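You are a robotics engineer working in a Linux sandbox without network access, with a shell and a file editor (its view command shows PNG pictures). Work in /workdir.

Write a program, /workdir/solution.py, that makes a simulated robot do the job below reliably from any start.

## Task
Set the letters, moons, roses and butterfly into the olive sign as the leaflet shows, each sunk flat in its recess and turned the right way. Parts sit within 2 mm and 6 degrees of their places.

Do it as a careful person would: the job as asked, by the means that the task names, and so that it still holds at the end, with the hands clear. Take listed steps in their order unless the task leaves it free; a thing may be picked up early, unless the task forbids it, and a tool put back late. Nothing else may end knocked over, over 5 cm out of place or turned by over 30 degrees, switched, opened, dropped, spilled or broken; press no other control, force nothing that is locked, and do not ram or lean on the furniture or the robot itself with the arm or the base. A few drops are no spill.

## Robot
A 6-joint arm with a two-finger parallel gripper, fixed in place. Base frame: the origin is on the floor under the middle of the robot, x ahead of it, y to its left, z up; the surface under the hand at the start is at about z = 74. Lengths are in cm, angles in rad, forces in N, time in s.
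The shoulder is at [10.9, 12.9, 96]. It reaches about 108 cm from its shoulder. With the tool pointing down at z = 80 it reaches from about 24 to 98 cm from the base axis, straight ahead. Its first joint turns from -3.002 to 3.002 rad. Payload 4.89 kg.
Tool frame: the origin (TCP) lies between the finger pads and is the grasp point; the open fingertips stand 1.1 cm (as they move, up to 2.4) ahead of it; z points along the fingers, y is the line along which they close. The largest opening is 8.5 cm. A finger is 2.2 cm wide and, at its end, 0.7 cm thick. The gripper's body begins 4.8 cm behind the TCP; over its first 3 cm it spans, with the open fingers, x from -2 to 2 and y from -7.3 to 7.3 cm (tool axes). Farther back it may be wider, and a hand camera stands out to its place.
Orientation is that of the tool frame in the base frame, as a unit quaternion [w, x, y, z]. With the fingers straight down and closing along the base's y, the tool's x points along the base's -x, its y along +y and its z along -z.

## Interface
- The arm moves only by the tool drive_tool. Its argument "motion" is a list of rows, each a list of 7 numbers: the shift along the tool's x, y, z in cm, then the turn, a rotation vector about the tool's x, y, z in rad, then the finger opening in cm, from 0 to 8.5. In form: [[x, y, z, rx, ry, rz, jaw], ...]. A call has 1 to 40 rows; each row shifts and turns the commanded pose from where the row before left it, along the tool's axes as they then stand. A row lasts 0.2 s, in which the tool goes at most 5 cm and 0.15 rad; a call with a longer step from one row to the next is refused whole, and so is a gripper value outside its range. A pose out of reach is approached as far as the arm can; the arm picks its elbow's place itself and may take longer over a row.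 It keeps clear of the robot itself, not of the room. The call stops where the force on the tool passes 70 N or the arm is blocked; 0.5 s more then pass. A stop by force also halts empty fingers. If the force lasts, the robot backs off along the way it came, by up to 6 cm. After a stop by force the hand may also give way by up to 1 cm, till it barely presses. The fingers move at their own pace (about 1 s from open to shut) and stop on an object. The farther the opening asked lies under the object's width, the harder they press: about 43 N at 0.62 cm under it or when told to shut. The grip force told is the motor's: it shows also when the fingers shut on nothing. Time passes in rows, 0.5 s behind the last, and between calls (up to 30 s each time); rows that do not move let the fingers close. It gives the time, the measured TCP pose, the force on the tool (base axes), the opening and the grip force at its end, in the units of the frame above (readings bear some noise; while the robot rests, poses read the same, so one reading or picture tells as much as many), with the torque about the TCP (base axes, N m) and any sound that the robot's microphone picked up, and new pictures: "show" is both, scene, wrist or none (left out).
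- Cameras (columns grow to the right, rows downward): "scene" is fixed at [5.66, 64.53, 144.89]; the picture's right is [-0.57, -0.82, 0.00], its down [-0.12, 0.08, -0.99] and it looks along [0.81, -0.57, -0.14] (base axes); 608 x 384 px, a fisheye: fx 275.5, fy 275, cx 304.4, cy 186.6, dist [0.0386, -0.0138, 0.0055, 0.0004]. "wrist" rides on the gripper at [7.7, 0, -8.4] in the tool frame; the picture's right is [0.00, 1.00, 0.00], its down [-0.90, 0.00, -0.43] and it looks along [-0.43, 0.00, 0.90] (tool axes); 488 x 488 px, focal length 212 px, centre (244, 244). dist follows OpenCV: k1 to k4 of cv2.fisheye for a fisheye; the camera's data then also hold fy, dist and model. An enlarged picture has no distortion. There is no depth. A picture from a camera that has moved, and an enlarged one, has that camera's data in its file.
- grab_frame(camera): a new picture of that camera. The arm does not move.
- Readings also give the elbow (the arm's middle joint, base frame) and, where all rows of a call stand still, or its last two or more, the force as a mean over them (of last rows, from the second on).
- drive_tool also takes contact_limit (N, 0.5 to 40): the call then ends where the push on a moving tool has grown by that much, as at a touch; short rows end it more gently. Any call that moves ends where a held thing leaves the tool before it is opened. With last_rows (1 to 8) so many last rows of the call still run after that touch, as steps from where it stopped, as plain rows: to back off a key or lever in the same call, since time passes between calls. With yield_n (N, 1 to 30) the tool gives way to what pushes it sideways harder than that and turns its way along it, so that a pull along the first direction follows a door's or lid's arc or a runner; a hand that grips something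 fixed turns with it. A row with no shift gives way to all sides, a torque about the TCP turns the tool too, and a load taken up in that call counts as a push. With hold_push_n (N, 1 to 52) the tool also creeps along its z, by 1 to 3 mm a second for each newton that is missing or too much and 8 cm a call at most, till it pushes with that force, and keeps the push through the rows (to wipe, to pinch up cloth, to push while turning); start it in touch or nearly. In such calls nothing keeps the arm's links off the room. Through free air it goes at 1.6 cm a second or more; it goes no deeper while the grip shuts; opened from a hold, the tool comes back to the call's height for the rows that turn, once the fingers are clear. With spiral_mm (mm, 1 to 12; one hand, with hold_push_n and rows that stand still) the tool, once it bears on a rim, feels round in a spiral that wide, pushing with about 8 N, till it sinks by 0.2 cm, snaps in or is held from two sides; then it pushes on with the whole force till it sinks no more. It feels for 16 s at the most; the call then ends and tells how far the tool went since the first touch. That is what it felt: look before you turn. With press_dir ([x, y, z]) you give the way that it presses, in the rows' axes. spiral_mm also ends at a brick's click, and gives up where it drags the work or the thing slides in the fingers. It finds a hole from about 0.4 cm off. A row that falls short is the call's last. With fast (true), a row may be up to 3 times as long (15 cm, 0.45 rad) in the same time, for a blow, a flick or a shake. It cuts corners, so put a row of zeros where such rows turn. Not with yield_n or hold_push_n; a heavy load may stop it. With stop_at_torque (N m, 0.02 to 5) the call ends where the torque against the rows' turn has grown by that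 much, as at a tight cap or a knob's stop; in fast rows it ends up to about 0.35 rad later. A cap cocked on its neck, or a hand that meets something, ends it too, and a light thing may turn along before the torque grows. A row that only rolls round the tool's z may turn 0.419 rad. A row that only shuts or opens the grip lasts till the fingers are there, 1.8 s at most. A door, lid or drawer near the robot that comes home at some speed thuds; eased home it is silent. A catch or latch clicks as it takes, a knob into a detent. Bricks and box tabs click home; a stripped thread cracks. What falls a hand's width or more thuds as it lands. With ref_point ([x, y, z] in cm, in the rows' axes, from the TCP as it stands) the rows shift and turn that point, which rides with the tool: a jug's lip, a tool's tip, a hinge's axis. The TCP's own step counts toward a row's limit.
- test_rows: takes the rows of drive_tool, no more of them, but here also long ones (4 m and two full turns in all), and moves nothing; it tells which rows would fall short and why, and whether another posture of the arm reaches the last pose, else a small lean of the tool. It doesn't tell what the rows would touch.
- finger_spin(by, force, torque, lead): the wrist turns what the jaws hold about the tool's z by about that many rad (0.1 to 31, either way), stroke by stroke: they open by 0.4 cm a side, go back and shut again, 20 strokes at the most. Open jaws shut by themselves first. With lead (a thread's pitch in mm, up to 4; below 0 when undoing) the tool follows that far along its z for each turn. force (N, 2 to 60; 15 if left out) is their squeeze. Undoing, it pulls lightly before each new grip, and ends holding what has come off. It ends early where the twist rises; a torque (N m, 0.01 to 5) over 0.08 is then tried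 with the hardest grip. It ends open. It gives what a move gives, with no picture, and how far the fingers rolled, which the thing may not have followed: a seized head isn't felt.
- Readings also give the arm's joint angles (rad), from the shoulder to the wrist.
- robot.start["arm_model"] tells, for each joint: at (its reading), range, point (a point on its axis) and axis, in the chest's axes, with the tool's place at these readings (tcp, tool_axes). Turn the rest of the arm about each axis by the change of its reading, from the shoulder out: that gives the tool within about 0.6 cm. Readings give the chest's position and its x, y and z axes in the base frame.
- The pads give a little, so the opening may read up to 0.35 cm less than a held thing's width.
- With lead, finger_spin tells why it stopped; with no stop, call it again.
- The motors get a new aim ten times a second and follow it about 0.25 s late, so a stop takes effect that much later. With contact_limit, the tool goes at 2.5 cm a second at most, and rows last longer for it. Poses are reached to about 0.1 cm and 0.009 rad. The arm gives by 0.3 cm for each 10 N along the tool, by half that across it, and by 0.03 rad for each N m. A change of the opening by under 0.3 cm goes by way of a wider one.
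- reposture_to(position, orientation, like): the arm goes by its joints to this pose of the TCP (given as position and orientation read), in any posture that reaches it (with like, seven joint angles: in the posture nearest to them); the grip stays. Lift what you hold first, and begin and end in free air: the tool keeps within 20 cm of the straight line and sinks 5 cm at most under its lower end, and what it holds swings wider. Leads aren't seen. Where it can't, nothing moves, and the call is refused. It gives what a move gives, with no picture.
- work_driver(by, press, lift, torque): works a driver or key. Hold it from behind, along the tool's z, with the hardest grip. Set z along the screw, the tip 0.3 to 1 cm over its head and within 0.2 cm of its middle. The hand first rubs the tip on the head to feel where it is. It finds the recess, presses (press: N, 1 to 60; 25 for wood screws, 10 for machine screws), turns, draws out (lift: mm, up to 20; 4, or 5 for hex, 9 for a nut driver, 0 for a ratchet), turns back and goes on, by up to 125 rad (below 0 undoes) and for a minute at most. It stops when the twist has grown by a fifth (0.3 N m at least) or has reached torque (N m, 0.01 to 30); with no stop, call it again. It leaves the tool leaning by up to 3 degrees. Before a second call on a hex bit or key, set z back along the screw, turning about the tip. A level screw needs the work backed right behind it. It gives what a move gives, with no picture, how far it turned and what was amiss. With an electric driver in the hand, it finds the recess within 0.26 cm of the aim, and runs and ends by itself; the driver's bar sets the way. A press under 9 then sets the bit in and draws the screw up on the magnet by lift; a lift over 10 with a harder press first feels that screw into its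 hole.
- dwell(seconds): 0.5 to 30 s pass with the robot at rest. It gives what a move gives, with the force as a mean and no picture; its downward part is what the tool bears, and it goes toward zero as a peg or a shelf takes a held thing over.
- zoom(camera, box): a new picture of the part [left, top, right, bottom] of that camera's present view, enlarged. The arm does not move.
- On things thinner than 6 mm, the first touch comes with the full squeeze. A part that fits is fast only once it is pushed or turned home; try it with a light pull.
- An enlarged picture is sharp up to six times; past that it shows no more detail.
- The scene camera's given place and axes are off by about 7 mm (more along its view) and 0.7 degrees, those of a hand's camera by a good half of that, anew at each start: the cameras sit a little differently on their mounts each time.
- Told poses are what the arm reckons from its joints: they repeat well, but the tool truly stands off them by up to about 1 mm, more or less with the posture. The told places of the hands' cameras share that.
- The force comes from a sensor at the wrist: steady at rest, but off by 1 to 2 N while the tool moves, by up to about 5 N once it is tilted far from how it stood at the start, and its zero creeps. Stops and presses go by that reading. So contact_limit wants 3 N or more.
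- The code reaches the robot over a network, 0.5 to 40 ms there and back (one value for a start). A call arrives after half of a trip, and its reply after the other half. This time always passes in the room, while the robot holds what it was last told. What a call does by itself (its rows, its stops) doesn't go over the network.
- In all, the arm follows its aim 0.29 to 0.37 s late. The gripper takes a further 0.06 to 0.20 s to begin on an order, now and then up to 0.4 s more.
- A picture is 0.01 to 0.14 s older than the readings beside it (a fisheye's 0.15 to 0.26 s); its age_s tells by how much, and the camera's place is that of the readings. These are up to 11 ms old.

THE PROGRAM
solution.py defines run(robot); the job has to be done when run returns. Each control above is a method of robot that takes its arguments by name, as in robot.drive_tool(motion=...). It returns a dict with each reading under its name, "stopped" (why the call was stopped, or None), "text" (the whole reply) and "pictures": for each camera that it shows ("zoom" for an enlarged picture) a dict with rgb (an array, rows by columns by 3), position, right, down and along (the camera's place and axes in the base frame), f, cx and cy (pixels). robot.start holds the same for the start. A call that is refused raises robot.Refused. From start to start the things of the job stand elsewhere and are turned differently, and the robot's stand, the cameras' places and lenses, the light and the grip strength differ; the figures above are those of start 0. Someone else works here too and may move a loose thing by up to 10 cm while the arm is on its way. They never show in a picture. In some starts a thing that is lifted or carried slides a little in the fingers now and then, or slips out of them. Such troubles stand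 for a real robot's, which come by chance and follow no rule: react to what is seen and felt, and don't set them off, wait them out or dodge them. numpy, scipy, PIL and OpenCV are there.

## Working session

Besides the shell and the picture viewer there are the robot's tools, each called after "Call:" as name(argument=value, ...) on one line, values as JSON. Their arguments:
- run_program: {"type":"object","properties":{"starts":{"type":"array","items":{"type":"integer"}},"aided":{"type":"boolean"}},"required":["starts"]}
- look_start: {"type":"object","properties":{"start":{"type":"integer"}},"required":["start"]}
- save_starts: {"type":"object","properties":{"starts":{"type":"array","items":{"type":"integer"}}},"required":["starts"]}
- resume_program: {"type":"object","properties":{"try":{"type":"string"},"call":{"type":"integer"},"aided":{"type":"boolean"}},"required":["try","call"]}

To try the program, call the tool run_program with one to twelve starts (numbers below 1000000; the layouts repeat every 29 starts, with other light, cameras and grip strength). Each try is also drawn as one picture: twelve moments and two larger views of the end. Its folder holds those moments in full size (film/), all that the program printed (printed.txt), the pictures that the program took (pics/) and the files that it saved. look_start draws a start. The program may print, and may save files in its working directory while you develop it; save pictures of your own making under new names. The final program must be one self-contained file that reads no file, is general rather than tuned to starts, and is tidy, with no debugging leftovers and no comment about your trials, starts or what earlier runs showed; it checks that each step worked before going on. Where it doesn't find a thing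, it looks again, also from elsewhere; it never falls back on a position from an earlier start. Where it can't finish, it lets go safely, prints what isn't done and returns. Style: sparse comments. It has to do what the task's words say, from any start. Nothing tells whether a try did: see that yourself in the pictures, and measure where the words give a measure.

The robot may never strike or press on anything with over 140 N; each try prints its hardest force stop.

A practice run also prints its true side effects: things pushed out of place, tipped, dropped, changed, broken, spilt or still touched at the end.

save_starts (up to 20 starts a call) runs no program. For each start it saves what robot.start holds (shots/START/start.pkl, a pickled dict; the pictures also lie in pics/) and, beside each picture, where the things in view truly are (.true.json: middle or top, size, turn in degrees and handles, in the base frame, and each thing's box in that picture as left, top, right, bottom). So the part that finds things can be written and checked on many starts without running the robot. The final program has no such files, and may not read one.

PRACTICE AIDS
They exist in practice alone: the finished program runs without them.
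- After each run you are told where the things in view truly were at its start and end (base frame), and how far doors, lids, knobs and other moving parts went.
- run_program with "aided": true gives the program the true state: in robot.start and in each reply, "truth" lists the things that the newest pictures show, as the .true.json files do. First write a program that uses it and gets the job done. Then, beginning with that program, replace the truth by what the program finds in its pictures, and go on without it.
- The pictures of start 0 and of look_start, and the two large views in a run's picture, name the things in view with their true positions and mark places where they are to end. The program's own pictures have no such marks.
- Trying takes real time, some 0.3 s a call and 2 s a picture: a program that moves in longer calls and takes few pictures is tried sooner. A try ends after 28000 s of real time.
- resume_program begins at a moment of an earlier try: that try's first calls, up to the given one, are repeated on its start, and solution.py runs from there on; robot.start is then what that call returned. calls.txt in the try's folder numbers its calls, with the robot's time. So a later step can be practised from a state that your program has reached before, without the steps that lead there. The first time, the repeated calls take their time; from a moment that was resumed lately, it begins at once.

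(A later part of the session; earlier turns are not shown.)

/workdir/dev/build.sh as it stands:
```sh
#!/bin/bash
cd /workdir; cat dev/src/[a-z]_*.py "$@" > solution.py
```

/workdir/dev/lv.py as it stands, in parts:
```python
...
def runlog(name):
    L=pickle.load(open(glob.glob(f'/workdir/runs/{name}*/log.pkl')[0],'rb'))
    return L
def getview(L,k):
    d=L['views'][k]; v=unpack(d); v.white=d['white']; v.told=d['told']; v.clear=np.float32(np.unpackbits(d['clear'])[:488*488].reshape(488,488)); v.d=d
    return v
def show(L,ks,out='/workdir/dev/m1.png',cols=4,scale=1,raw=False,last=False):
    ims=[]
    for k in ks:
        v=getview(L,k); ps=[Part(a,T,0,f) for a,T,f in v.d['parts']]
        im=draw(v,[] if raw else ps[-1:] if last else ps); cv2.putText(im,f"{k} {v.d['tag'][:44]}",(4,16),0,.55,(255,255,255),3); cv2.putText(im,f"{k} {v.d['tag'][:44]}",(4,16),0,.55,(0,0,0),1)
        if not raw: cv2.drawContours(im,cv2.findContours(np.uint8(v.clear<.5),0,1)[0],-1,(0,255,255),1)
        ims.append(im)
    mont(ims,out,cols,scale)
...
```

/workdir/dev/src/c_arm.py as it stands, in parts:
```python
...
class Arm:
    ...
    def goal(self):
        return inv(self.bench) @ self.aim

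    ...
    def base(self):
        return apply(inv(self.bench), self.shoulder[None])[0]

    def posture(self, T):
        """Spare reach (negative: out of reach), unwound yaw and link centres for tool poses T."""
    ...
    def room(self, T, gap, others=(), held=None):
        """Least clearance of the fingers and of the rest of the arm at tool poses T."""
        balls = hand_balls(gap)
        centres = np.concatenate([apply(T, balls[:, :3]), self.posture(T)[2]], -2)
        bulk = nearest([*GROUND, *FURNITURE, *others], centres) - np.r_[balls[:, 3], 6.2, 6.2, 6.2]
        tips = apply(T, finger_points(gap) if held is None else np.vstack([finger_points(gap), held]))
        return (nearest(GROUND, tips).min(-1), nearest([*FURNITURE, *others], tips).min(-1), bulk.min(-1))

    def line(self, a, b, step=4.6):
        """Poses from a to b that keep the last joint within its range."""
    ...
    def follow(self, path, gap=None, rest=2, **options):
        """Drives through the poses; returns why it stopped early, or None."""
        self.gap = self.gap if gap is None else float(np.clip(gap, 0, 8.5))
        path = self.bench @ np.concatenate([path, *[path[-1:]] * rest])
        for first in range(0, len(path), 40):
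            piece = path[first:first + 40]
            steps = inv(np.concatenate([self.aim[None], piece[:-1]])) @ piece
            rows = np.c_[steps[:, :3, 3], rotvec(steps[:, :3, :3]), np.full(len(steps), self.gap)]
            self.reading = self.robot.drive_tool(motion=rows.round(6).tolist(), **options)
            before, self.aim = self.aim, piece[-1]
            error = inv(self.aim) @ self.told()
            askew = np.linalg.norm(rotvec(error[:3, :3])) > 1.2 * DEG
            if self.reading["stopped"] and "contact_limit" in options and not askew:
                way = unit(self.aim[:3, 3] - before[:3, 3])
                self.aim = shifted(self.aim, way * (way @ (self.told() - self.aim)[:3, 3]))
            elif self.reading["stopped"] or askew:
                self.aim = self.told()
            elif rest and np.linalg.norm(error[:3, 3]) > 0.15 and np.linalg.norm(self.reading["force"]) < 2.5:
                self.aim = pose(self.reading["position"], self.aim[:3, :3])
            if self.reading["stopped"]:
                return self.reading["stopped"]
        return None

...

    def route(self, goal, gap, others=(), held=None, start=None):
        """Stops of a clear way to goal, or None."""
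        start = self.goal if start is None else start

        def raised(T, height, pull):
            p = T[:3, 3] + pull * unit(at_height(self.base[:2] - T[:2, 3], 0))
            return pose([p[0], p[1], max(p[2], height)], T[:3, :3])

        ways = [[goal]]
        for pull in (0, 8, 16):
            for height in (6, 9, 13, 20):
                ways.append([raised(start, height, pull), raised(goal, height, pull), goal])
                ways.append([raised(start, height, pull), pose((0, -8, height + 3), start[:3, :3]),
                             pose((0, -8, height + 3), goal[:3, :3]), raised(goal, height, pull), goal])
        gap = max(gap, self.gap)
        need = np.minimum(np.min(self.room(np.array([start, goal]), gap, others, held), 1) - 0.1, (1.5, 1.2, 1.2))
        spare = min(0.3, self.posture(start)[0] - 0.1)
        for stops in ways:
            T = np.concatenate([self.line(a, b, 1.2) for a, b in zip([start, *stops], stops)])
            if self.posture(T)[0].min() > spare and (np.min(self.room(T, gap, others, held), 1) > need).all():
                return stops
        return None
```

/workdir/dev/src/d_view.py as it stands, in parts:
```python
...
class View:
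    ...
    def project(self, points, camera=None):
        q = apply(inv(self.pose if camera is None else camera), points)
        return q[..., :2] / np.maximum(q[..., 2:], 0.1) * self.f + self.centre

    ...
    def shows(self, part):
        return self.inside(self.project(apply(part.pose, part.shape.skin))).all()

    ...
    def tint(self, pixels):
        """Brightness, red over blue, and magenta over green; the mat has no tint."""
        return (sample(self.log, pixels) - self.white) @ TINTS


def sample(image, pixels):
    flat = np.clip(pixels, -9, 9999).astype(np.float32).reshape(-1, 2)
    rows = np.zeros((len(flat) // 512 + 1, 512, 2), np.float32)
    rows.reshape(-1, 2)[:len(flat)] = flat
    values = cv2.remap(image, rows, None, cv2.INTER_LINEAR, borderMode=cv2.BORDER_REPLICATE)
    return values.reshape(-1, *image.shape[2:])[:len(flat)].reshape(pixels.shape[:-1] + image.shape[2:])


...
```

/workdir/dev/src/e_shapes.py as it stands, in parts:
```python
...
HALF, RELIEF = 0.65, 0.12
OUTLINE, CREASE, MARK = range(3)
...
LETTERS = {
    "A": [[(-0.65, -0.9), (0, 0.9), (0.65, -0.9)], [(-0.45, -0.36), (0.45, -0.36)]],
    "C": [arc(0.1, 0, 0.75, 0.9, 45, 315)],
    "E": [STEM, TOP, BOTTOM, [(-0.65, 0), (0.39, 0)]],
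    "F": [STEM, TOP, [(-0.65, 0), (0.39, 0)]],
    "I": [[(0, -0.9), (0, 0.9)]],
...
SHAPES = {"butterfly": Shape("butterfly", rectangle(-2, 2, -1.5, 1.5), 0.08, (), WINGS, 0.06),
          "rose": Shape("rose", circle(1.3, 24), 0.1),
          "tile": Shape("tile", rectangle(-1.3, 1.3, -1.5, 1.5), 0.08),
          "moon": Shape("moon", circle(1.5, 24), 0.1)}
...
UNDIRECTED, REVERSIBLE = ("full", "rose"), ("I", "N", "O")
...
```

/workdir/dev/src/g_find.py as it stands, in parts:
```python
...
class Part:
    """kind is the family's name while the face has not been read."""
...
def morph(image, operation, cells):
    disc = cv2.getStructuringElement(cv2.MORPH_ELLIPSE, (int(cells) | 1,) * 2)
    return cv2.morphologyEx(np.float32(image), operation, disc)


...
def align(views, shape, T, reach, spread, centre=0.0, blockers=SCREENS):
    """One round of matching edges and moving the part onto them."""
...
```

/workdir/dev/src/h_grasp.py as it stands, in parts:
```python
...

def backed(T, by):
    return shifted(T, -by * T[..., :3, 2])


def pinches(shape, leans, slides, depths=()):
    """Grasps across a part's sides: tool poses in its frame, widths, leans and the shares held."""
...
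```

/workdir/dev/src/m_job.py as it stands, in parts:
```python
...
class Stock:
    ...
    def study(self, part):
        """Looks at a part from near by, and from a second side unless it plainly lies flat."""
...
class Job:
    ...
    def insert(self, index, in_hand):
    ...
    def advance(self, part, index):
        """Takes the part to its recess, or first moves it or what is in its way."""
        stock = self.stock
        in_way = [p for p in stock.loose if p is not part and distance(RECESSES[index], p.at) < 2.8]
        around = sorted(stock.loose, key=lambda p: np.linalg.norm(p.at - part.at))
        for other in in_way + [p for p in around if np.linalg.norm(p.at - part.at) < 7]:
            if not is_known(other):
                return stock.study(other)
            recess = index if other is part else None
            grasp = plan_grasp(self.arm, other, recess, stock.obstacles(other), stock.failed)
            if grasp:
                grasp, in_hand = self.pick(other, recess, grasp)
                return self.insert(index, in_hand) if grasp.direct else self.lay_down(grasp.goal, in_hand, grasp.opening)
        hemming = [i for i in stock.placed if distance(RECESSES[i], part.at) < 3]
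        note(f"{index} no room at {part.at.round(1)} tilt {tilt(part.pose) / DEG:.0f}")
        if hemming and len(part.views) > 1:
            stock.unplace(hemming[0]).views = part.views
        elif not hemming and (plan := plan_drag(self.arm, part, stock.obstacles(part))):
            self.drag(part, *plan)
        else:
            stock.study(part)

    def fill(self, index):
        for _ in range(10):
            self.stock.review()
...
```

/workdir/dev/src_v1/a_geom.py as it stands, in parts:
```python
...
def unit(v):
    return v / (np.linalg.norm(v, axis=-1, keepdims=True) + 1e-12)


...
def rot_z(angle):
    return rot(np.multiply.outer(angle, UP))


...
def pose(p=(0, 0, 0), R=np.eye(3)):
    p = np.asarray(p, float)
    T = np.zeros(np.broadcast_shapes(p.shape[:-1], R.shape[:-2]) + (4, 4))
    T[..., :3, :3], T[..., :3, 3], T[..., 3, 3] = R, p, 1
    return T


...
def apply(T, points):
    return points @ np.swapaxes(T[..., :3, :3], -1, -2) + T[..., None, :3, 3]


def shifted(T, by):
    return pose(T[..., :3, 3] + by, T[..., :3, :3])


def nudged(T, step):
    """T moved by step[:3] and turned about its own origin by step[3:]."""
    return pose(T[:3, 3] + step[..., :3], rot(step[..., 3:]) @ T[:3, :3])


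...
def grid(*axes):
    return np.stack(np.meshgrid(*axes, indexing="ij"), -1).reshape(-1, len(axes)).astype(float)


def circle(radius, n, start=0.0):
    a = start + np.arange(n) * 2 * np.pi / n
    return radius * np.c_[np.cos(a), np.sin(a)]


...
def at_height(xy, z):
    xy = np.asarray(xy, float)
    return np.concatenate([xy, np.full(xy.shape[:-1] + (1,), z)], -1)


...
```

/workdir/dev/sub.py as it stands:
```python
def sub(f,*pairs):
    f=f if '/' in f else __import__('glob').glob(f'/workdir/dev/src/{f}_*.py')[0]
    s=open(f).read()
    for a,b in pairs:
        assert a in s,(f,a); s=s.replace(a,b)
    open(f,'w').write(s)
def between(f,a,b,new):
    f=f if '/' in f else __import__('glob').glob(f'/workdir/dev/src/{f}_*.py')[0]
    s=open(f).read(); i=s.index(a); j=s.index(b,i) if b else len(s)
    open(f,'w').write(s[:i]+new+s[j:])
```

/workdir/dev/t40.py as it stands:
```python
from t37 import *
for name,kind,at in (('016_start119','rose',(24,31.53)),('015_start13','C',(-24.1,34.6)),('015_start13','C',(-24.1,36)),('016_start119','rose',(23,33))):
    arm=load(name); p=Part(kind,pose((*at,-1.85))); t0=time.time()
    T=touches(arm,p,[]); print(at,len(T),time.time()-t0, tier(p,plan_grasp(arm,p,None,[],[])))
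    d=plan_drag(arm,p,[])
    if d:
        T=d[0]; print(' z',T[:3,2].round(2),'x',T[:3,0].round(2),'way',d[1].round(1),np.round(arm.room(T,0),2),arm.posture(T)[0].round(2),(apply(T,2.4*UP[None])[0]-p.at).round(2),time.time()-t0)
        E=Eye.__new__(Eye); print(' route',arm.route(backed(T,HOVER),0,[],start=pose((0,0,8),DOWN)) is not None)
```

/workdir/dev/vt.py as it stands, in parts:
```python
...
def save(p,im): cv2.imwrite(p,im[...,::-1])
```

```bash
cd /workdir; python - <<'E'
import sys; sys.path.insert(0,'/workdir/dev')
from sub import *
sub('h',('''def backed(T, by):
    return shifted(T, -by * T[..., :3, 2])


''',''))
sub('a',('''def nudged(''','''def backed(T, by):
    return shifted(T, -by * T[..., :3, 2])


def nudged('''))
sub('c',('''        """Drives through the poses; returns why it stopped early, or None."""
        self.gap = self.gap if gap is None else float(np.clip(gap, 0, 8.5))
        path = self.bench @ np.concatenate([path, *[path[-1:]] * rest])
''','''        """Drives through the poses; returns why it stopped early, or None.

        The fingers narrow to gap before the hand moves, and widen to it afterwards.
        """
        gap = self.gap if gap is None else float(np.clip(gap, 0, 8.5))
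        path = np.concatenate([*[self.goal[None]] * (gap < self.gap), path])
        gaps = np.r_[np.full(len(path), min(gap, self.gap)), np.full(rest, gap)]
        path, self.gap = self.bench @ np.concatenate([path, *[path[-1:]] * rest]), gap
'''),("np.full(len(steps), self.gap)]","gaps[first:first + 40]]"))
between('c','    def route(self, goal',None,'''    def route(self, goal, gap, others=(), held=None):
        """Stops of a clear way to goal, or None."""
        start = self.goal

        def way_out(T, back, pull, height):
            T = backed(T, back)
            p = T[:3, 3] + pull * unit(at_height(self.base[:2] - T[:2, 3], 0))
            return [T] * bool(back) + [pose([p[0], p[1], max(p[2], height)], T[:3, :3])]

        ways = [[goal]]
        for back, pull, height in grid((0, 12), (0, 8, 16), (6, 9, 13, 20)):
            out, back_in = way_out(start, back, pull, height), way_out(goal, back, pull, height)[::-1]
            turn = [pose((0, -8, height + 3), T[:3, :3]) for T in (start, goal)]
            ways += [out + back_in + [goal], out + turn + back_in + [goal]]
        gap = min(gap, self.reading["finger_gap"])
        need = np.minimum(np.min(self.room(np.array([start, goal]), gap, others, held), 1) - 0.1, (1.5, 1.2, 1.2))
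        spare = min(0.3, self.posture(start)[0] - 0.1)
        for stops in ways:
            T = np.concatenate([self.line(a, b, 1.2) for a, b in zip([start, *stops], stops)])
            if self.posture(T)[0].min() > spare and (np.min(self.room(T, gap, others, held), 1) > need).all():
                return stops
        return None


''')
sub('m',('''        else:
            stock.study(part)

    def fill''','''        else:
            stock.failed.append(part.pose)
            stock.study(part)

    def fill'''))
E
sed -i "s/,start=pose((0,0,8),DOWN))/)/; s/E=Eye.__new__(Eye);/arm.aim=arm.bench@pose((0,0,8),DOWN);/" dev/t40.py; dev/build.sh; cd dev; python t40.py
cd ..; for s in 117 118 120 125 127; do echo == $s; grep -B2 -A4 TROUBLE runs/016_start$s/notes.txt | grep -v "chk\|  sign" | cut -c1-150; done
```

```text
(24, 31.53) 149 0.3405313491821289 NONE
 z [ 0.08  0.73 -0.68] x [ 0.99 -0.01  0.11] way [ 4.9 -4.9  0. ] [1.24 2.72 0.77] 1.15 [1.17 0.12 1.25] 0.8804514408111572
 route True
(-24.1, 34.6) 85 0.2610766887664795 NONE
 z [ 0.2   0.72 -0.66] x [ 0.96 -0.29 -0.02] way [-4.9 -4.9  0. ] [1.28 1.07 0.42] 1.04 [ 0.93 -0.43  1.21] 0.7162306308746338
 route True
(-24.1, 36) 0 0.2113332748413086 NONE
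(23, 33) 0 0.2351534366607666 NONE
== 117
[388s v50] TROUBLE 10 half: the part is gone (None)
[393s v52] pick 10 half at [-25.9  -6.4  -0.8] tilt 0 yaw -105.9 direct True lean 0
[404s v53] ins 10 half fit 0.81 moved [-0.08 -0.    0.05] [ 0.1 -0.3 -0.2]
--
[666s v94] TROUBLE 14 T: the part lies otherwise than thought (None)
[670s v96] study tile [-13.7 -14.7  -0.6] -> N [-13.59 -14.98  -1.23] tilt 90 fit 0.72 n 2
[684s v100] pick 14 T at [  3.4 -11.6  -0.7] tilt 0 yaw -63.0 direct True lean 0
[694s v101] ins 14 T fit 0.91 moved [-0.14  0.    0.03] [-0.   0.4  0. ]
[714s v103] pick 15 O at [19.2  4.8 -0.7] tilt 0 yaw 178.5 direct True lean 0
[727s v103] TROUBLE 15 O: the part slipped out (stopped in row 27: the held thing left the tool; the commanded pose is)
[737s v106] study O [-5.5 -5.3  0.6] -> O [-5.45 -5.43  0.55] tilt 10 fit 0.88 n 2
[742s v107] pick 15 O at [-5.4 -5.4  0.5] tilt 10 yaw -170.6 direct True lean 10
[755s v108] ins 15 O fit 0.88 moved [-0.22  0.01  0.06] [ 0.   0.8 -0.1]
== 118
[405s v56] pick 8 E at [19.2  6.2 -0.7] tilt 0 yaw 10.0 direct True lean 0
[413s v57] ins 8 E fit 0.89 moved [0.02 0.02 0.01] [ 0.   0.2 -0. ]
[415s v57] TROUBLE 8 E: the part slipped out (stopped in row 7: the force on the tool changed by as much as was aske)
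[420s v58] scan doubts 0
[427s v60] study butterfly [-0.2 10.1  0.2] -> butterfly [-0.21 10.23  0.25] tilt 0 fit 0.82 n 2
[431s v62] study E [9.3 5.9 0.7] -> E [9.29 5.92 0.64] tilt 0 fit 0.88 n 2
[436s v63] pick 8 E at [9.3 5.9 0.6] tilt 0 yaw -0.4 direct True lean 0
--
[596s v82] TROUBLE 14 T: the part lies otherwise than thought (None)
[599s v83] scan doubts 6
[604s v84] study I [-27.5  -8.   -0.7] -> I [-27.48  -7.9   -0.72] tilt 0 fit 0.93 n 1
[607s v85] study I [14.  17.8 -0.7] -> T [13.97 18.05 -0.73] tilt 0 fit 0.93 n 1
[612s v86] TROUBLE 14 T: the part lies otherwise than thought (None)
[616s v88] study R [2.  5.  0.3] -> R [1.9  4.98 0.22] tilt 0 fit 0.85 n 2
[621s v89] study I [13.9 18.  -0.7] -> T [13.97 18.04 -0.73] tilt 0 fit 0.93 n 1
[623s v90] pick 14 T at [14.  18.  -0.7] tilt 0 yaw -174.8 direct True lean 7
[636s v91] ins 14 T fit 0.86 moved [0.07 0.02 0.03] [ 0.   0.3 -0.2]
--
[751s v103] pick 17 I at [-27.5  -8.   -0.7] tilt 0 yaw 44.4 direct True lean 0
[760s v103] TROUBLE 17 I: the part slipped out (stopped in row 10: the held thing left the tool; the commanded pose is)
[807s v114] pick 17 I at [-15.3  -6.7  -0.7] tilt 0 yaw -152.8 direct True lean 0
[818s v115] ins 17 I fit 0.79 moved [-0.    0.02  0.02] [-0.   0.4  0.1]
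== 120
[518s v70] study T [26.9 20.5 -1.2] -> T [26.86 20.58 -1.29] tilt 20 fit 0.85 n 2
[521s v71] TROUBLE 14 T: the part is gone (None)
[529s v73] pick 14 T at [29.8 28.6 -1.8] tilt 0 yaw 37.3 direct True lean 14
[541s v74] ins 14 T fit 0.88 moved [-0.09 -0.05  0.  ] [-0.   0.5  0.1]
--
[700s v91] pick 18 C at [-28.   -3.4  -0.7] tilt 0 yaw 86.7 direct True lean 0
[708s v91] TROUBLE 18 C: the part slipped out (stopped in row 7: the held thing left the tool; the commanded pose is )
[720s v94] pick 18 C at [-27.7  -3.3  -0.7] tilt 0 yaw 85.9 direct True lean 0
[730s v95] ins 18 C fit 0.89 moved [-0.17 -0.04  0.02] [-0.   0.3  0.2]
== 125
[134s v21] TROUBLE 2 rose: the part lies otherwise than thought (None)
[137s v22] study rose [31.3 16.4 -0.6] -> rose [31.28 16.49 -0.74] tilt 0 fit 0.83 n 1
[139s v23] TROUBLE 2 rose: the part lies otherwise than thought (None)
[140s v24] study rose [31.4 16.4 -0.6] -> rose [31.3  16.47 -0.74] tilt 0 fit 0.84 n 1
[142s v25] TROUBLE 2 rose: the part lies otherwise than thought (None)
[144s v26] study rose [31.5 16.5 -0.4] -> rose [31.3  16.49 -0.74] tilt 0 fit 0.85 n 1
[146s v27] pick 2 rose at [31.3 16.5 -0.7] tilt 0 yaw -56.9 direct True lean 0
[157s v28] ins 2 rose fit 0.86 moved [ 0.15  0.14 -0.02] [-0.  -0.2  0. ]
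--
[635s v81] pick 16 N at [-27.2   9.   -0.7] tilt 0 yaw -149.7 direct True lean 0
[649s v82] ins 16 N fit 0.87 moved [0.09 0.14 0.01] [-0.   0.3  0.2]
[649s v82] TROUBLE 16 N: the part sits badly in the fingers (None)
[675s v85] pick 16 N at [-27.2   9.1  -0.7] tilt 0 yaw -179.9 direct True lean 0
[687s v86] ins 16 N fit 0.91 moved [0.18 0.15 0.01] [ 0.   0.1 -0.2]
== 127
[512s v64] pick 14 T at [28.4 25.8 -1.9] tilt 0 yaw 10.0 direct True lean 0
[519s v64] TROUBLE 14 T: no clear way (None)
[534s v67] pick 14 T at [26.9 12.  -0.7] tilt 0 yaw 10.4 direct True lean 0
[551s v68] ins 14 T fit 0.92 moved [0.03 0.09 0.01] [-0.   0.1  0. ]
--
[718s v90] study tile [ 17.7 -40.2  -0.6] -> none
[722s v91] TROUBLE 19 tile: the part lies otherwise than thought (None)
[729s v93] study tile [-34.3 -12.7  -0.8] -> tile [-34.6  -12.35  -1.24] tilt 90 fit 0.86 n 2
[732s v94] pick 19 tile at [-34.6 -12.4  -1.3] tilt 90 yaw 46.9 direct False lean 0
[751s v95] study tile [-27.   -6.   -0.1] -> S [-26.63  -6.66  -0.72] tilt 0 fit 0.93 n 1
[753s v96] pick 19 S at [-26.6  -6.7  -0.7] tilt 0 yaw 119.8 direct True lean 0
[761s v96] TROUBLE 19 S: the part slipped out (stopped in row 9: the held thing left the tool; the commanded pose is )
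[768s v98] pick 19 S at [-23.8  -6.6  -0.7] tilt 0 yaw 110.6 direct True lean 0
[778s v99] ins 19 S fit 0.90 moved [ 0.14  0.1  -0.01] [-0.   0.2  0.2]
```

```bash
cd /workdir/dev; cat > lm.py <<'E'
from lv import *
ims=[]
for a in sys.argv[1:]:
    if ':' not in a: continue
    run,ks=a.split(':'); L=runlog(run)
    for k in ks.split(','):
        show(L,[int(k)],out='/tmp/x.png',cols=1,raw='raw' in sys.argv,last='last' in sys.argv); ims.append(cv2.imread('/tmp/x.png'))
cols=4 if len(ims)<=12 else 6
s={4:.85,6:.62}[cols]; ims=[cv2.resize(i,None,fx=s,fy=s,interpolation=cv2.INTER_AREA) for i in ims]
ims+=[0*ims[0]]*(-len(ims)%cols)
cv2.imwrite('/workdir/dev/m1.png',np.vstack([np.hstack(ims[i:i+cols]) for i in range(0,len(ims),cols)]))
E
python lm.py 016_start117:93 016_start118:81,84,85,57,82 016_start119:80 016_start125:20,22,81 016_start121:35,73
```

```text
(no output)
```

View /workdir/dev/m1.png

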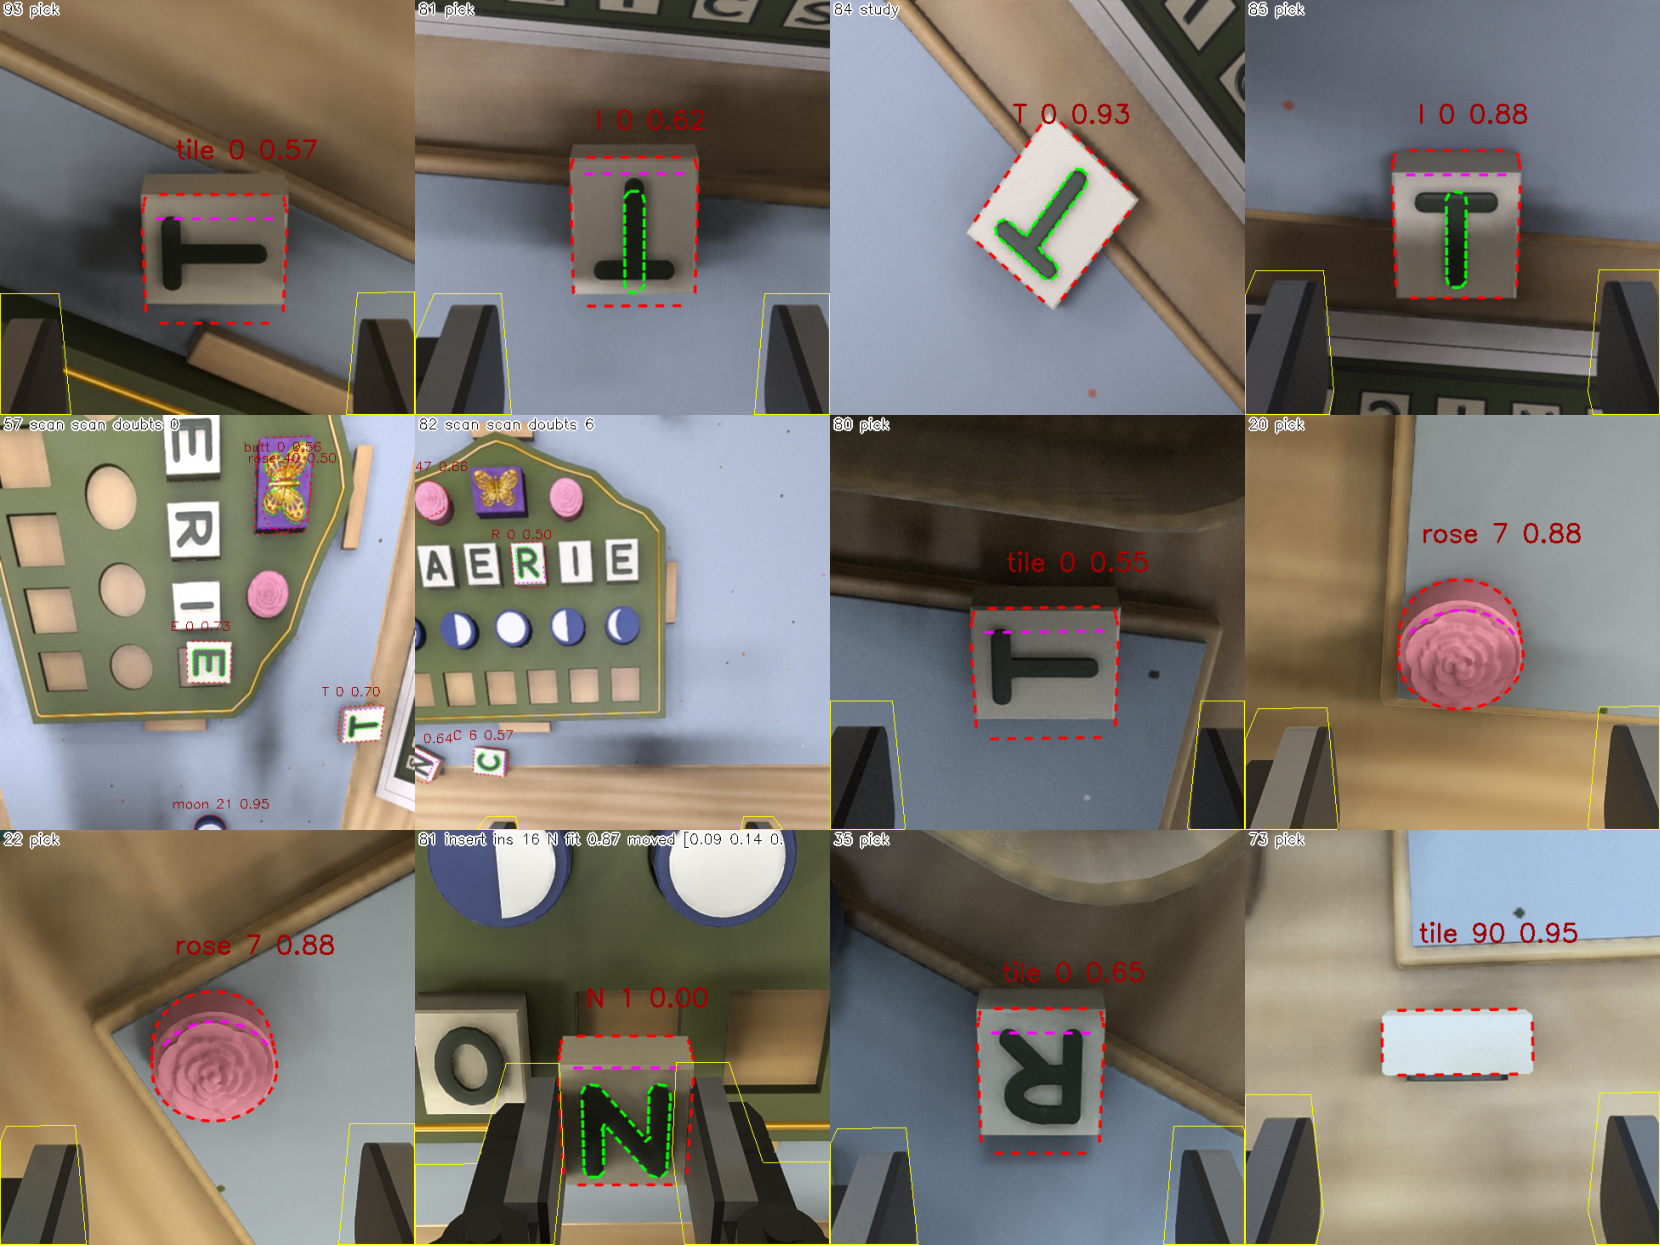

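```bash
cd /workdir/dev; cat > t42.py <<'E'
from lv import *
import re
res=[]
tile=SHAPES['tile']; x,y=tile.spots.T
B={'none':np.c_[x*0+1],'lin':np.c_[x*0+1,x,y],'quad':np.c_[x*0+1,x,y,x*x,x*y,y*y]}
B={k:np.linalg.qr(b)[0] for k,b in B.items()}
def scores(seen,m):
    if m=='hat':
        seen=np.array([morph(-s.reshape(17,17),cv2.MORPH_BLACKHAT,7).ravel() for s in seen]); Q=B['none']
    else: Q=B[m]
    f=lambda a:a-a@Q@Q.T
    return {(k,t):unit(f(seen[t]))@unit(f(SHAPES[k].pattern)) for k in LETTERS for t in (0,1) if not(t and k in REVERSIBLE)}
for run in sorted(glob.glob('/workdir/runs/01[26]_*')):
    L=runlog(run.split('/')[-1])
    for k,d in enumerate(L['views']):
        if not d['parts']: continue
        v=getview(L,k)
        for kind,T,fit in d['parts']:
            if kind not in LETTERS or (fit and fit<.6) or unit(v.eye-T[:3,3])@T[:3,2]<.3 or not v.shows(Part(kind,T)): continue
            spots=apply(T@pose(R=rot_z(np.array([0,np.pi]))),at_height(tile.spots,HALF+.06)); seen=-v.tint(v.project(spots))[...,0]
            row=[run[-12:],k,kind]
            for m in ('none','lin','quad','hat'):
                s=scores(seen,m); good=s.pop((kind,0)); w=max(s,key=s.get); row+=[good,good-s[w],w[0]]
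            res.append(row)
print(len(res))
for j,m in enumerate(('none','lin','quad','hat')):
    g=np.array([r[3+3*j] for r in res]); d=np.array([r[4+3*j] for r in res])
    print(m,np.percentile(g,[0,1,5,50]).round(2),np.percentile(d,[0,1,5,50]).round(3))
    print('   ',[(res[i][0],res[i][1],res[i][2],res[i][5+3*j],round(float(d[i]),2)) for i in np.argsort(d)[:6]])
E
python t42.py
```

```text
1666
none [0.61 0.84 0.9  0.96] [-0.128  0.003  0.024  0.19 ]
    [('016_start120', 10, 'F', 'E', -0.13), ('016_start116', 41, 'E', 'F', -0.06), ('016_start118', 122, 'S', 'S', -0.05), ('016_start119', 68, 'S', 'S', -0.01), ('016_start127', 43, 'E', 'F', -0.01), ('016_start123', 80, 'S', 'S', -0.0)]
lin [0.56 0.9  0.93 0.97] [-0.12   0.005  0.019  0.179]
    [('016_start120', 10, 'F', 'E', -0.12), ('016_start118', 85, 'I', 'T', -0.11), ('016_start118', 122, 'S', 'S', -0.03), ('016_start119', 68, 'S', 'S', -0.01), ('016_start118', 120, 'S', 'S', -0.01), ('016_start118', 119, 'S', 'S', -0.01)]
quad [0.46 0.86 0.91 0.96] [-0.172  0.007  0.03   0.23 ]
    [('016_start118', 85, 'I', 'T', -0.17), ('016_start120', 10, 'F', 'E', -0.14), ('016_start118', 122, 'S', 'S', -0.04), ('016_start119', 68, 'S', 'S', -0.02), ('016_start118', 120, 'S', 'S', -0.02), ('016_start118', 119, 'S', 'S', -0.02)]
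hat [0.54 0.89 0.92 0.97] [-0.164  0.005  0.024  0.195]
    [('016_start118', 85, 'I', 'T', -0.16), ('016_start120', 10, 'F', 'E', -0.13), ('016_start118', 122, 'S', 'S', -0.02), ('016_start119', 68, 'S', 'S', -0.02), ('016_start117', 127, 'S', 'S', -0.01), ('016_start118', 120, 'S', 'S', -0.0)]
```

```bash
cd /workdir/dev; cat > t43.py <<'E'
from lv import *
span=np.arange(-1.6,1.601,.01); xy=grid(span,span)[:,::-1]*(1,-1); ims=[]; acc=[]
for run in sorted(glob.glob('/workdir/runs/016_*')):
    L=runlog(run.split('/')[-1])
    for k,d in enumerate(L['views']):
        for kind,T,fit in d['parts'][-1:]:
            if kind!='S' or not d['tag'].startswith(('pick','study')): continue
            v=getview(L,k); im=sample(v.rgb,v.project(apply(T,at_height(xy,HALF+.06)))).reshape(321,321,3)
            g=np.log(np.float32(im[...,1])+8); g=(g-np.percentile(g[60:260,60:260],10))/(np.percentile(g[60:260,60:260],85)-np.percentile(g[60:260,60:260],10)); acc.append(g)
m=np.clip(np.mean(acc,0),0,1); print(len(acc)); np.save('Smean.npy',m)
a=cv2.resize(cv2.cvtColor(np.uint8(255*m),cv2.COLOR_GRAY2BGR),None,fx=2,fy=2); b=a.copy()
b[...,2]=a[::-1,::-1,2]
p,_,_,_,_,sort=SHAPES['S'].edges
for q in p[sort==MARK]: cv2.circle(a,(int(321+q[0]*200),int(321-q[1]*200)),2,(0,0,255),-1)
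cv2.imwrite('m1.png',np.hstack([a,b]))
E
python t43.py
```

```text
30
```

View /workdir/dev/m1.png

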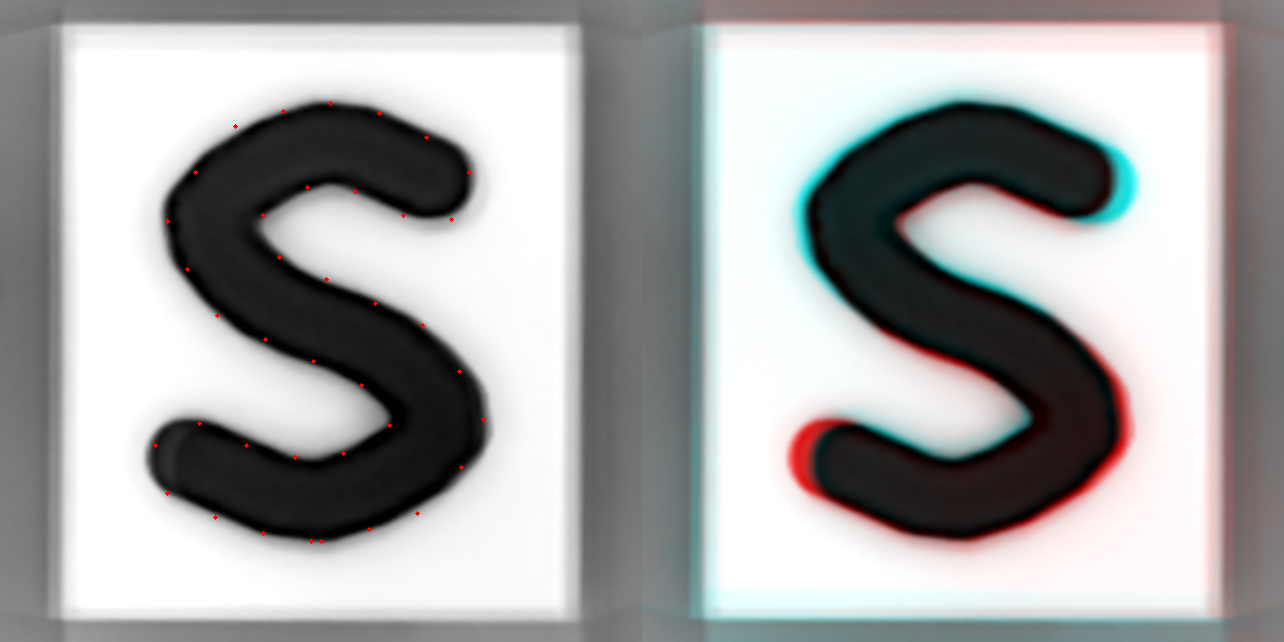

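```bash
cd /workdir/dev; cat > t44.py <<'E'
from lv import *
from scipy.optimize import least_squares as lsq
span=np.arange(-1.6,1.601,.01); xy=grid(span,span)[:,::-1]*(1,-1); acc=[]
for run in sorted(glob.glob('/workdir/runs/016_*')):
    L=runlog(run.split('/')[-1])
    for k,d in enumerate(L['views']):
        for kind,T,fit in d['parts'][-1:]:
            if kind!='S' or not d['tag'].startswith(('pick','study')): continue
            v=getview(L,k); im=sample(v.rgb,v.project(apply(T,at_height(xy,HALF+.06)))).reshape(321,321,3)
            g=np.float32(im[...,1]); g=np.log(g+8); g=np.clip((g-np.percentile(g[60:260,60:260],15))/(np.percentile(g[60:260,60:260],70)-np.percentile(g[60:260,60:260],15)),0,1)
            w=[np.ptp(np.flatnonzero((h[:,60:260]<.5).sum(0)>2))/100 for h in (g[60:125],g[196:261])]
            if w[0]>w[1]: print('flipped',run[-12:],k,d['tag'][:10],w); g=g[::-1,::-1]
            acc.append(g)
m=np.mean(acc,0)[40:281:3,60:261:3].ravel(); P=xy.reshape(321,321,2)[40:281:3,60:261:3].reshape(-1,2)
x0=np.array(LETTERS['S'][0])
def model(x):
    c=x[:-1].reshape(-1,2); a,b=c[:-1],c[1:]; t=np.clip(np.sum((P[:,None]-a)*(b-a),-1)/np.sum((b-a)**2,-1),0,1)
    d=np.linalg.norm(P[:,None]-a-t[...,None]*(b-a),axis=-1).min(1); return 1/(1+np.exp(-(d-x[-1])/.012))
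r=lsq(lambda x:np.r_[model(x)-m,.5*(x[:-1]-x0.ravel())],np.r_[x0.ravel(),.2]); print([tuple(p) for p in r.x[:-1].reshape(-1,2).round(2).tolist()],r.x[-1],np.std(model(r.x)-m),np.std(model(np.r_[x0.ravel(),.2])-m))
E
python t44.py; grep -h " S \| S$" ../runs/016_*/notes.txt | grep "chk" | cut -c1-110 | awk '{print}' | head -40
```

```text
flipped 016_start118 119 pick [np.float64(1.64), np.float64(1.5)]
flipped 016_start118 120 pick [np.float64(1.65), np.float64(1.5)]
flipped 016_start120 40 study [np.float64(1.65), np.float64(1.51)]
[(0.54, 0.71), (0.17, 0.87), (-0.04, 0.88), (-0.37, 0.73), (-0.57, 0.54), (-0.53, 0.37), (-0.26, 0.1), (0.34, -0.16), (0.6, -0.41), (0.61, -0.58), (0.23, -0.84), (-0.12, -0.9), (-0.64, -0.69)] 0.2192646142867233 0.07424558832162136 0.13569631514711045
[796s v89] chk 19 S S fit 0.86 off [-0.02 -0.02  0.  ] tilt 0.0 turn 0.1 n 1 gain 0.00
[817s v105] chk 19 S S fit 0.78 off [-0.03  0.01 -0.  ] tilt 0.0 turn 0.4 n 2 gain -0.04
[936s v127] chk 19 S S fit 0.84 off [ 0.04 -0.01  0.  ] tilt 0.0 turn 0.5 n 1 gain 0.00
[955s v143] chk 19 S S fit 0.73 off [0.01 0.03 0.  ] tilt 0.0 turn 0.4 n 2 gain -0.07
[901s v123] chk 19 S S fit 0.75 off [-0.04  0.03  0.  ] tilt 0.0 turn -0.6 n 1 gain 0.00
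[938s v128] chk 19 S S fit 0.80 off [ 0.03 -0.04  0.  ] tilt 0.0 turn 0.0 n 1 gain 0.00
[967s v148] chk 19 S S fit 0.71 off [-0.01 -0.07  0.08] tilt 4.7 turn -0.7 n 2 gain 0.01
[778s v109] chk 19 S S fit 0.87 off [ 0.   -0.05  0.  ] tilt 0.0 turn -0.2 n 1 gain 0.00
[788s v121] chk 19 S S fit 0.70 off [-0.01  0.03 -0.  ] tilt 0.0 turn 0.5 n 2 gain -0.09
[856s v151] chk 19 S S fit 0.72 off [ 0.   -0.02 -0.  ] tilt 0.0 turn 0.2 n 2 gain -0.08
[916s v181] chk 19 S S fit 0.73 off [ 0.02 -0.03 -0.  ] tilt 0.0 turn -0.0 n 2 gain -0.09
[771s v100] chk 19 S S fit 0.86 off [0.03 0.04 0.  ] tilt 0.0 turn 0.4 n 1 gain 0.00
[781s v112] chk 19 S S fit 0.76 off [-0.   -0.02 -0.  ] tilt 0.0 turn 0.1 n 2 gain -0.07
[755s v87] chk 19 S S fit 0.86 off [ 0.02 -0.07  0.  ] tilt 0.0 turn -0.2 n 1 gain 0.00
[776s v103] chk 19 S S fit 0.79 off [0.01 0.09 0.  ] tilt 0.0 turn 0.5 n 2 gain -0.05
[712s v76] chk 19 S S fit 0.85 off [ 0.01 -0.01  0.  ] tilt 0.0 turn 0.6 n 1 gain 0.00
[726s v90] chk 19 S S fit 0.77 off [ 0.    0.01 -0.  ] tilt 0.0 turn 0.7 n 2 gain -0.08
[661s v81] chk 19 S S fit 0.88 off [0.   0.03 0.  ] tilt 0.0 turn -0.5 n 1 gain 0.00
[681s v97] chk 19 S S fit 0.78 off [-0.04  0.05 -0.  ] tilt 0.0 turn -0.5 n 2 gain -0.07
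[744s v91] chk 19 S S fit 0.89 off [-0.02 -0.01  0.  ] tilt 0.0 turn 0.3 n 1 gain 0.00
[760s v105] chk 19 S S fit 0.79 off [-0.    0.03 -0.  ] tilt 0.1 turn -0.0 n 2 gain -0.04
[822s v98] chk 19 S S fit 0.88 off [-0.03 -0.03  0.  ] tilt 0.0 turn -0.3 n 1 gain 0.00
[835s v112] chk 19 S S fit 0.82 off [-0.04 -0.12 -0.  ] tilt 0.0 turn -0.5 n 2 gain -0.06
[712s v85] chk 19 S S fit 0.84 off [ 0.05 -0.04  0.  ] tilt 0.0 turn 0.5 n 1 gain 0.00
[728s v99] chk 19 S S fit 0.79 off [ 0.03 -0.04 -0.  ] tilt 0.0 turn 0.3 n 2 gain -0.07
[803s v100] chk 19 S S fit 0.87 off [-0.03 -0.    0.  ] tilt 0.0 turn 0.2 n 1 gain 0.00
[818s v114] chk 19 S S fit 0.83 off [-0.09  0.01  0.  ] tilt 0.0 turn 0.3 n 2 gain -0.05
[851s v131] chk 19 S S fit 0.82 off [-0.11  0.03  0.  ] tilt 0.1 turn 0.0 n 2 gain -0.03
```

```bash
cd /workdir/dev; python - <<'E'
import sys; sys.path.insert(0,'/workdir/dev')
from sub import *
between('e','    "S": [[','    "T":','''    "S": [[(0.55, 0.71), (0.17, 0.87), (-0.04, 0.89), (-0.37, 0.74), (-0.58, 0.54), (-0.54, 0.37), (-0.26, 0.1),
           (0.34, -0.16), (0.61, -0.41), (0.62, -0.58), (0.23, -0.85), (-0.12, -0.9), (-0.65, -0.69)]],
''')
E
./build.sh; cat > t42.py <<'E'
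from lv import *
res={}
tile=SHAPES['tile']
def setup(n,blur):
    spots=grid(*(np.linspace(-h+.2,h-.2,n) for h in tile.half[:2])); x,y=spots.T; Q=np.linalg.qr(np.c_[x*0+1,x,y,x*x,x*y,y*y])[0]; pats={}
    for k,strokes in LETTERS.items():
        mask=np.zeros((401,401),np.uint8)
        for line in strokes: cv2.polylines(mask,[np.int32(np.round(np.array(line)*100+200))],False,1,42)
        p=sample(cv2.GaussianBlur(np.float32(mask),(0,0),blur),spots*100+200); pats[k]=unit(p-p@Q@Q.T)
    return spots,Q,pats
M={'17':(setup(17,7),[0]),'25':(setup(25,4),[0]),'25s':(setup(25,4),(-.06,0,.06)),'25s5':(setup(25,4),(-.1,-.05,0,.05,.1)),'17s':(setup(17,5),(-.06,0,.06)),'21s5':(setup(21,5),(-.1,-.05,0,.05,.1))}
for run in sorted(glob.glob('/workdir/runs/016_*')):
    L=runlog(run.split('/')[-1])
    for k,d in enumerate(L['views']):
        if not d['parts']: continue
        v=getview(L,k)
        for kind,T,fit in d['parts']:
            if kind not in LETTERS or (fit and fit<.6) or unit(v.eye-T[:3,3])@T[:3,2]<.3 or not v.shows(Part(kind,T)): continue
            if kind!='S' and k%3: continue
            for reach in (.2,.2): T=align([v],tile,T,reach,(.5,.5,.03,1e-4,1e-4,.2))
            for m,((spots,Q,pats),sh) in M.items():
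                turns=pose(at_height(np.repeat(grid(sh,sh),2,0),0),rot_z(np.tile([0,np.pi],len(sh)**2)))
                seen=-v.tint(v.project(apply(T@turns,at_height(spots,HALF+.06))))[...,0]; seen=unit(seen-seen@Q@Q.T)
                s={(q,t):(seen[t::2]@pats[q]).max() for q in LETTERS for t in (0,1) if not(t and q in REVERSIBLE)}
                good=s.pop((kind,0)); w=max(s,key=s.get); res.setdefault(m,[]).append((good,good-s[w],kind,w[0],run[-3:],k,d['tag'][:4]))
for m,r in res.items():
    for sel in (lambda q:q[2]=='S',lambda q:q[2]!='S'):
        rr=[q for q in r if sel(q)]; g=np.array([q[0] for q in rr]); d=np.array([q[1] for q in rr])
        print(m,len(rr),np.percentile(g,[0,1,50]).round(2),np.percentile(abs(d),[0,1,5,20,50]).round(3),[(*rr[i][2:],round(float(d[i]),3)) for i in np.argsort(d)[:7] if d[i]<.01])
E
python t42.py
```

```text
17 86 [0.56 0.82 0.95] [0.006 0.007 0.012 0.018 0.029] [('S', 'S', '118', 122, 'chec', -0.046), ('S', 'S', '118', 120, 'pick', -0.033), ('S', 'S', '118', 119, 'pick', -0.032), ('S', 'S', '119', 68, 'scan', -0.02), ('S', 'S', '117', 61, 'scan', -0.018), ('S', 'S', '117', 127, 'stud', -0.017), ('S', 'S', '116', 89, 'stud', -0.014)]
17 265 [0.53 0.87 0.96] [0.053 0.127 0.148 0.186 0.244] []
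25 86 [0.53 0.8  0.95] [0.002 0.007 0.013 0.031 0.04 ] [('S', 'S', '118', 122, 'chec', -0.066), ('S', 'S', '118', 120, 'pick', -0.049), ('S', 'S', '118', 119, 'pick', -0.046), ('S', 'S', '123', 81, 'stud', -0.036), ('S', 'S', '120', 40, 'stud', -0.034), ('S', 'S', '116', 89, 'stud', -0.034), ('S', 'S', '117', 127, 'stud', -0.033)]
25 265 [0.49 0.88 0.96] [0.094 0.149 0.168 0.188 0.259] []
25s 86 [0.79 0.87 0.96] [0.016 0.017 0.021 0.03  0.038] [('S', 'S', '118', 120, 'pick', -0.049), ('S', 'S', '118', 119, 'pick', -0.046), ('S', 'S', '123', 81, 'stud', -0.036), ('S', 'S', '120', 40, 'stud', -0.034), ('S', 'S', '116', 89, 'stud', -0.034), ('S', 'S', '117', 127, 'stud', -0.033), ('S', 'S', '118', 122, 'chec', -0.031)]
25s 265 [0.54 0.91 0.97] [0.023 0.151 0.168 0.187 0.254] [('I', 'T', '118', 81, 'pick', -0.023)]
25s5 86 [0.89 0.89 0.96] [0.018 0.02  0.022 0.032 0.038] [('S', 'S', '118', 120, 'pick', -0.049), ('S', 'S', '118', 119, 'pick', -0.046), ('S', 'S', '118', 122, 'chec', -0.038), ('S', 'S', '123', 81, 'stud', -0.036), ('S', 'S', '120', 40, 'stud', -0.034), ('S', 'S', '116', 89, 'stud', -0.034), ('S', 'S', '117', 127, 'stud', -0.033)]
25s5 265 [0.56 0.91 0.97] [0.073 0.152 0.168 0.187 0.256] [('I', 'T', '118', 81, 'pick', -0.073)]
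17s 86 [0.8  0.88 0.96] [0.014 0.015 0.017 0.022 0.031] [('S', 'S', '118', 120, 'pick', -0.039), ('S', 'S', '118', 119, 'pick', -0.037), ('S', 'S', '118', 122, 'chec', -0.029), ('S', 'S', '117', 4, 'scan', -0.028), ('S', 'S', '117', 127, 'stud', -0.021), ('S', 'S', '119', 68, 'scan', -0.019), ('S', 'S', '116', 89, 'stud', -0.019)]
17s 265 [0.55 0.91 0.97] [0.021 0.125 0.149 0.18  0.234] [('I', 'T', '118', 81, 'pick', -0.021)]
21s5 86 [0.89 0.9  0.96] [0.018 0.02  0.022 0.031 0.039] [('S', 'S', '118', 120, 'pick', -0.051), ('S', 'S', '118', 119, 'pick', -0.049), ('S', 'S', '118', 122, 'chec', -0.046), ('S', 'S', '116', 89, 'stud', -0.04), ('S', 'S', '123', 81, 'stud', -0.04), ('S', 'S', '120', 40, 'stud', -0.037), ('S', 'S', '117', 127, 'stud', -0.037)]
21s5 265 [0.58 0.91 0.97] [0.092 0.151 0.169 0.187 0.257] [('I', 'T', '118', 81, 'pick', -0.092)]
```

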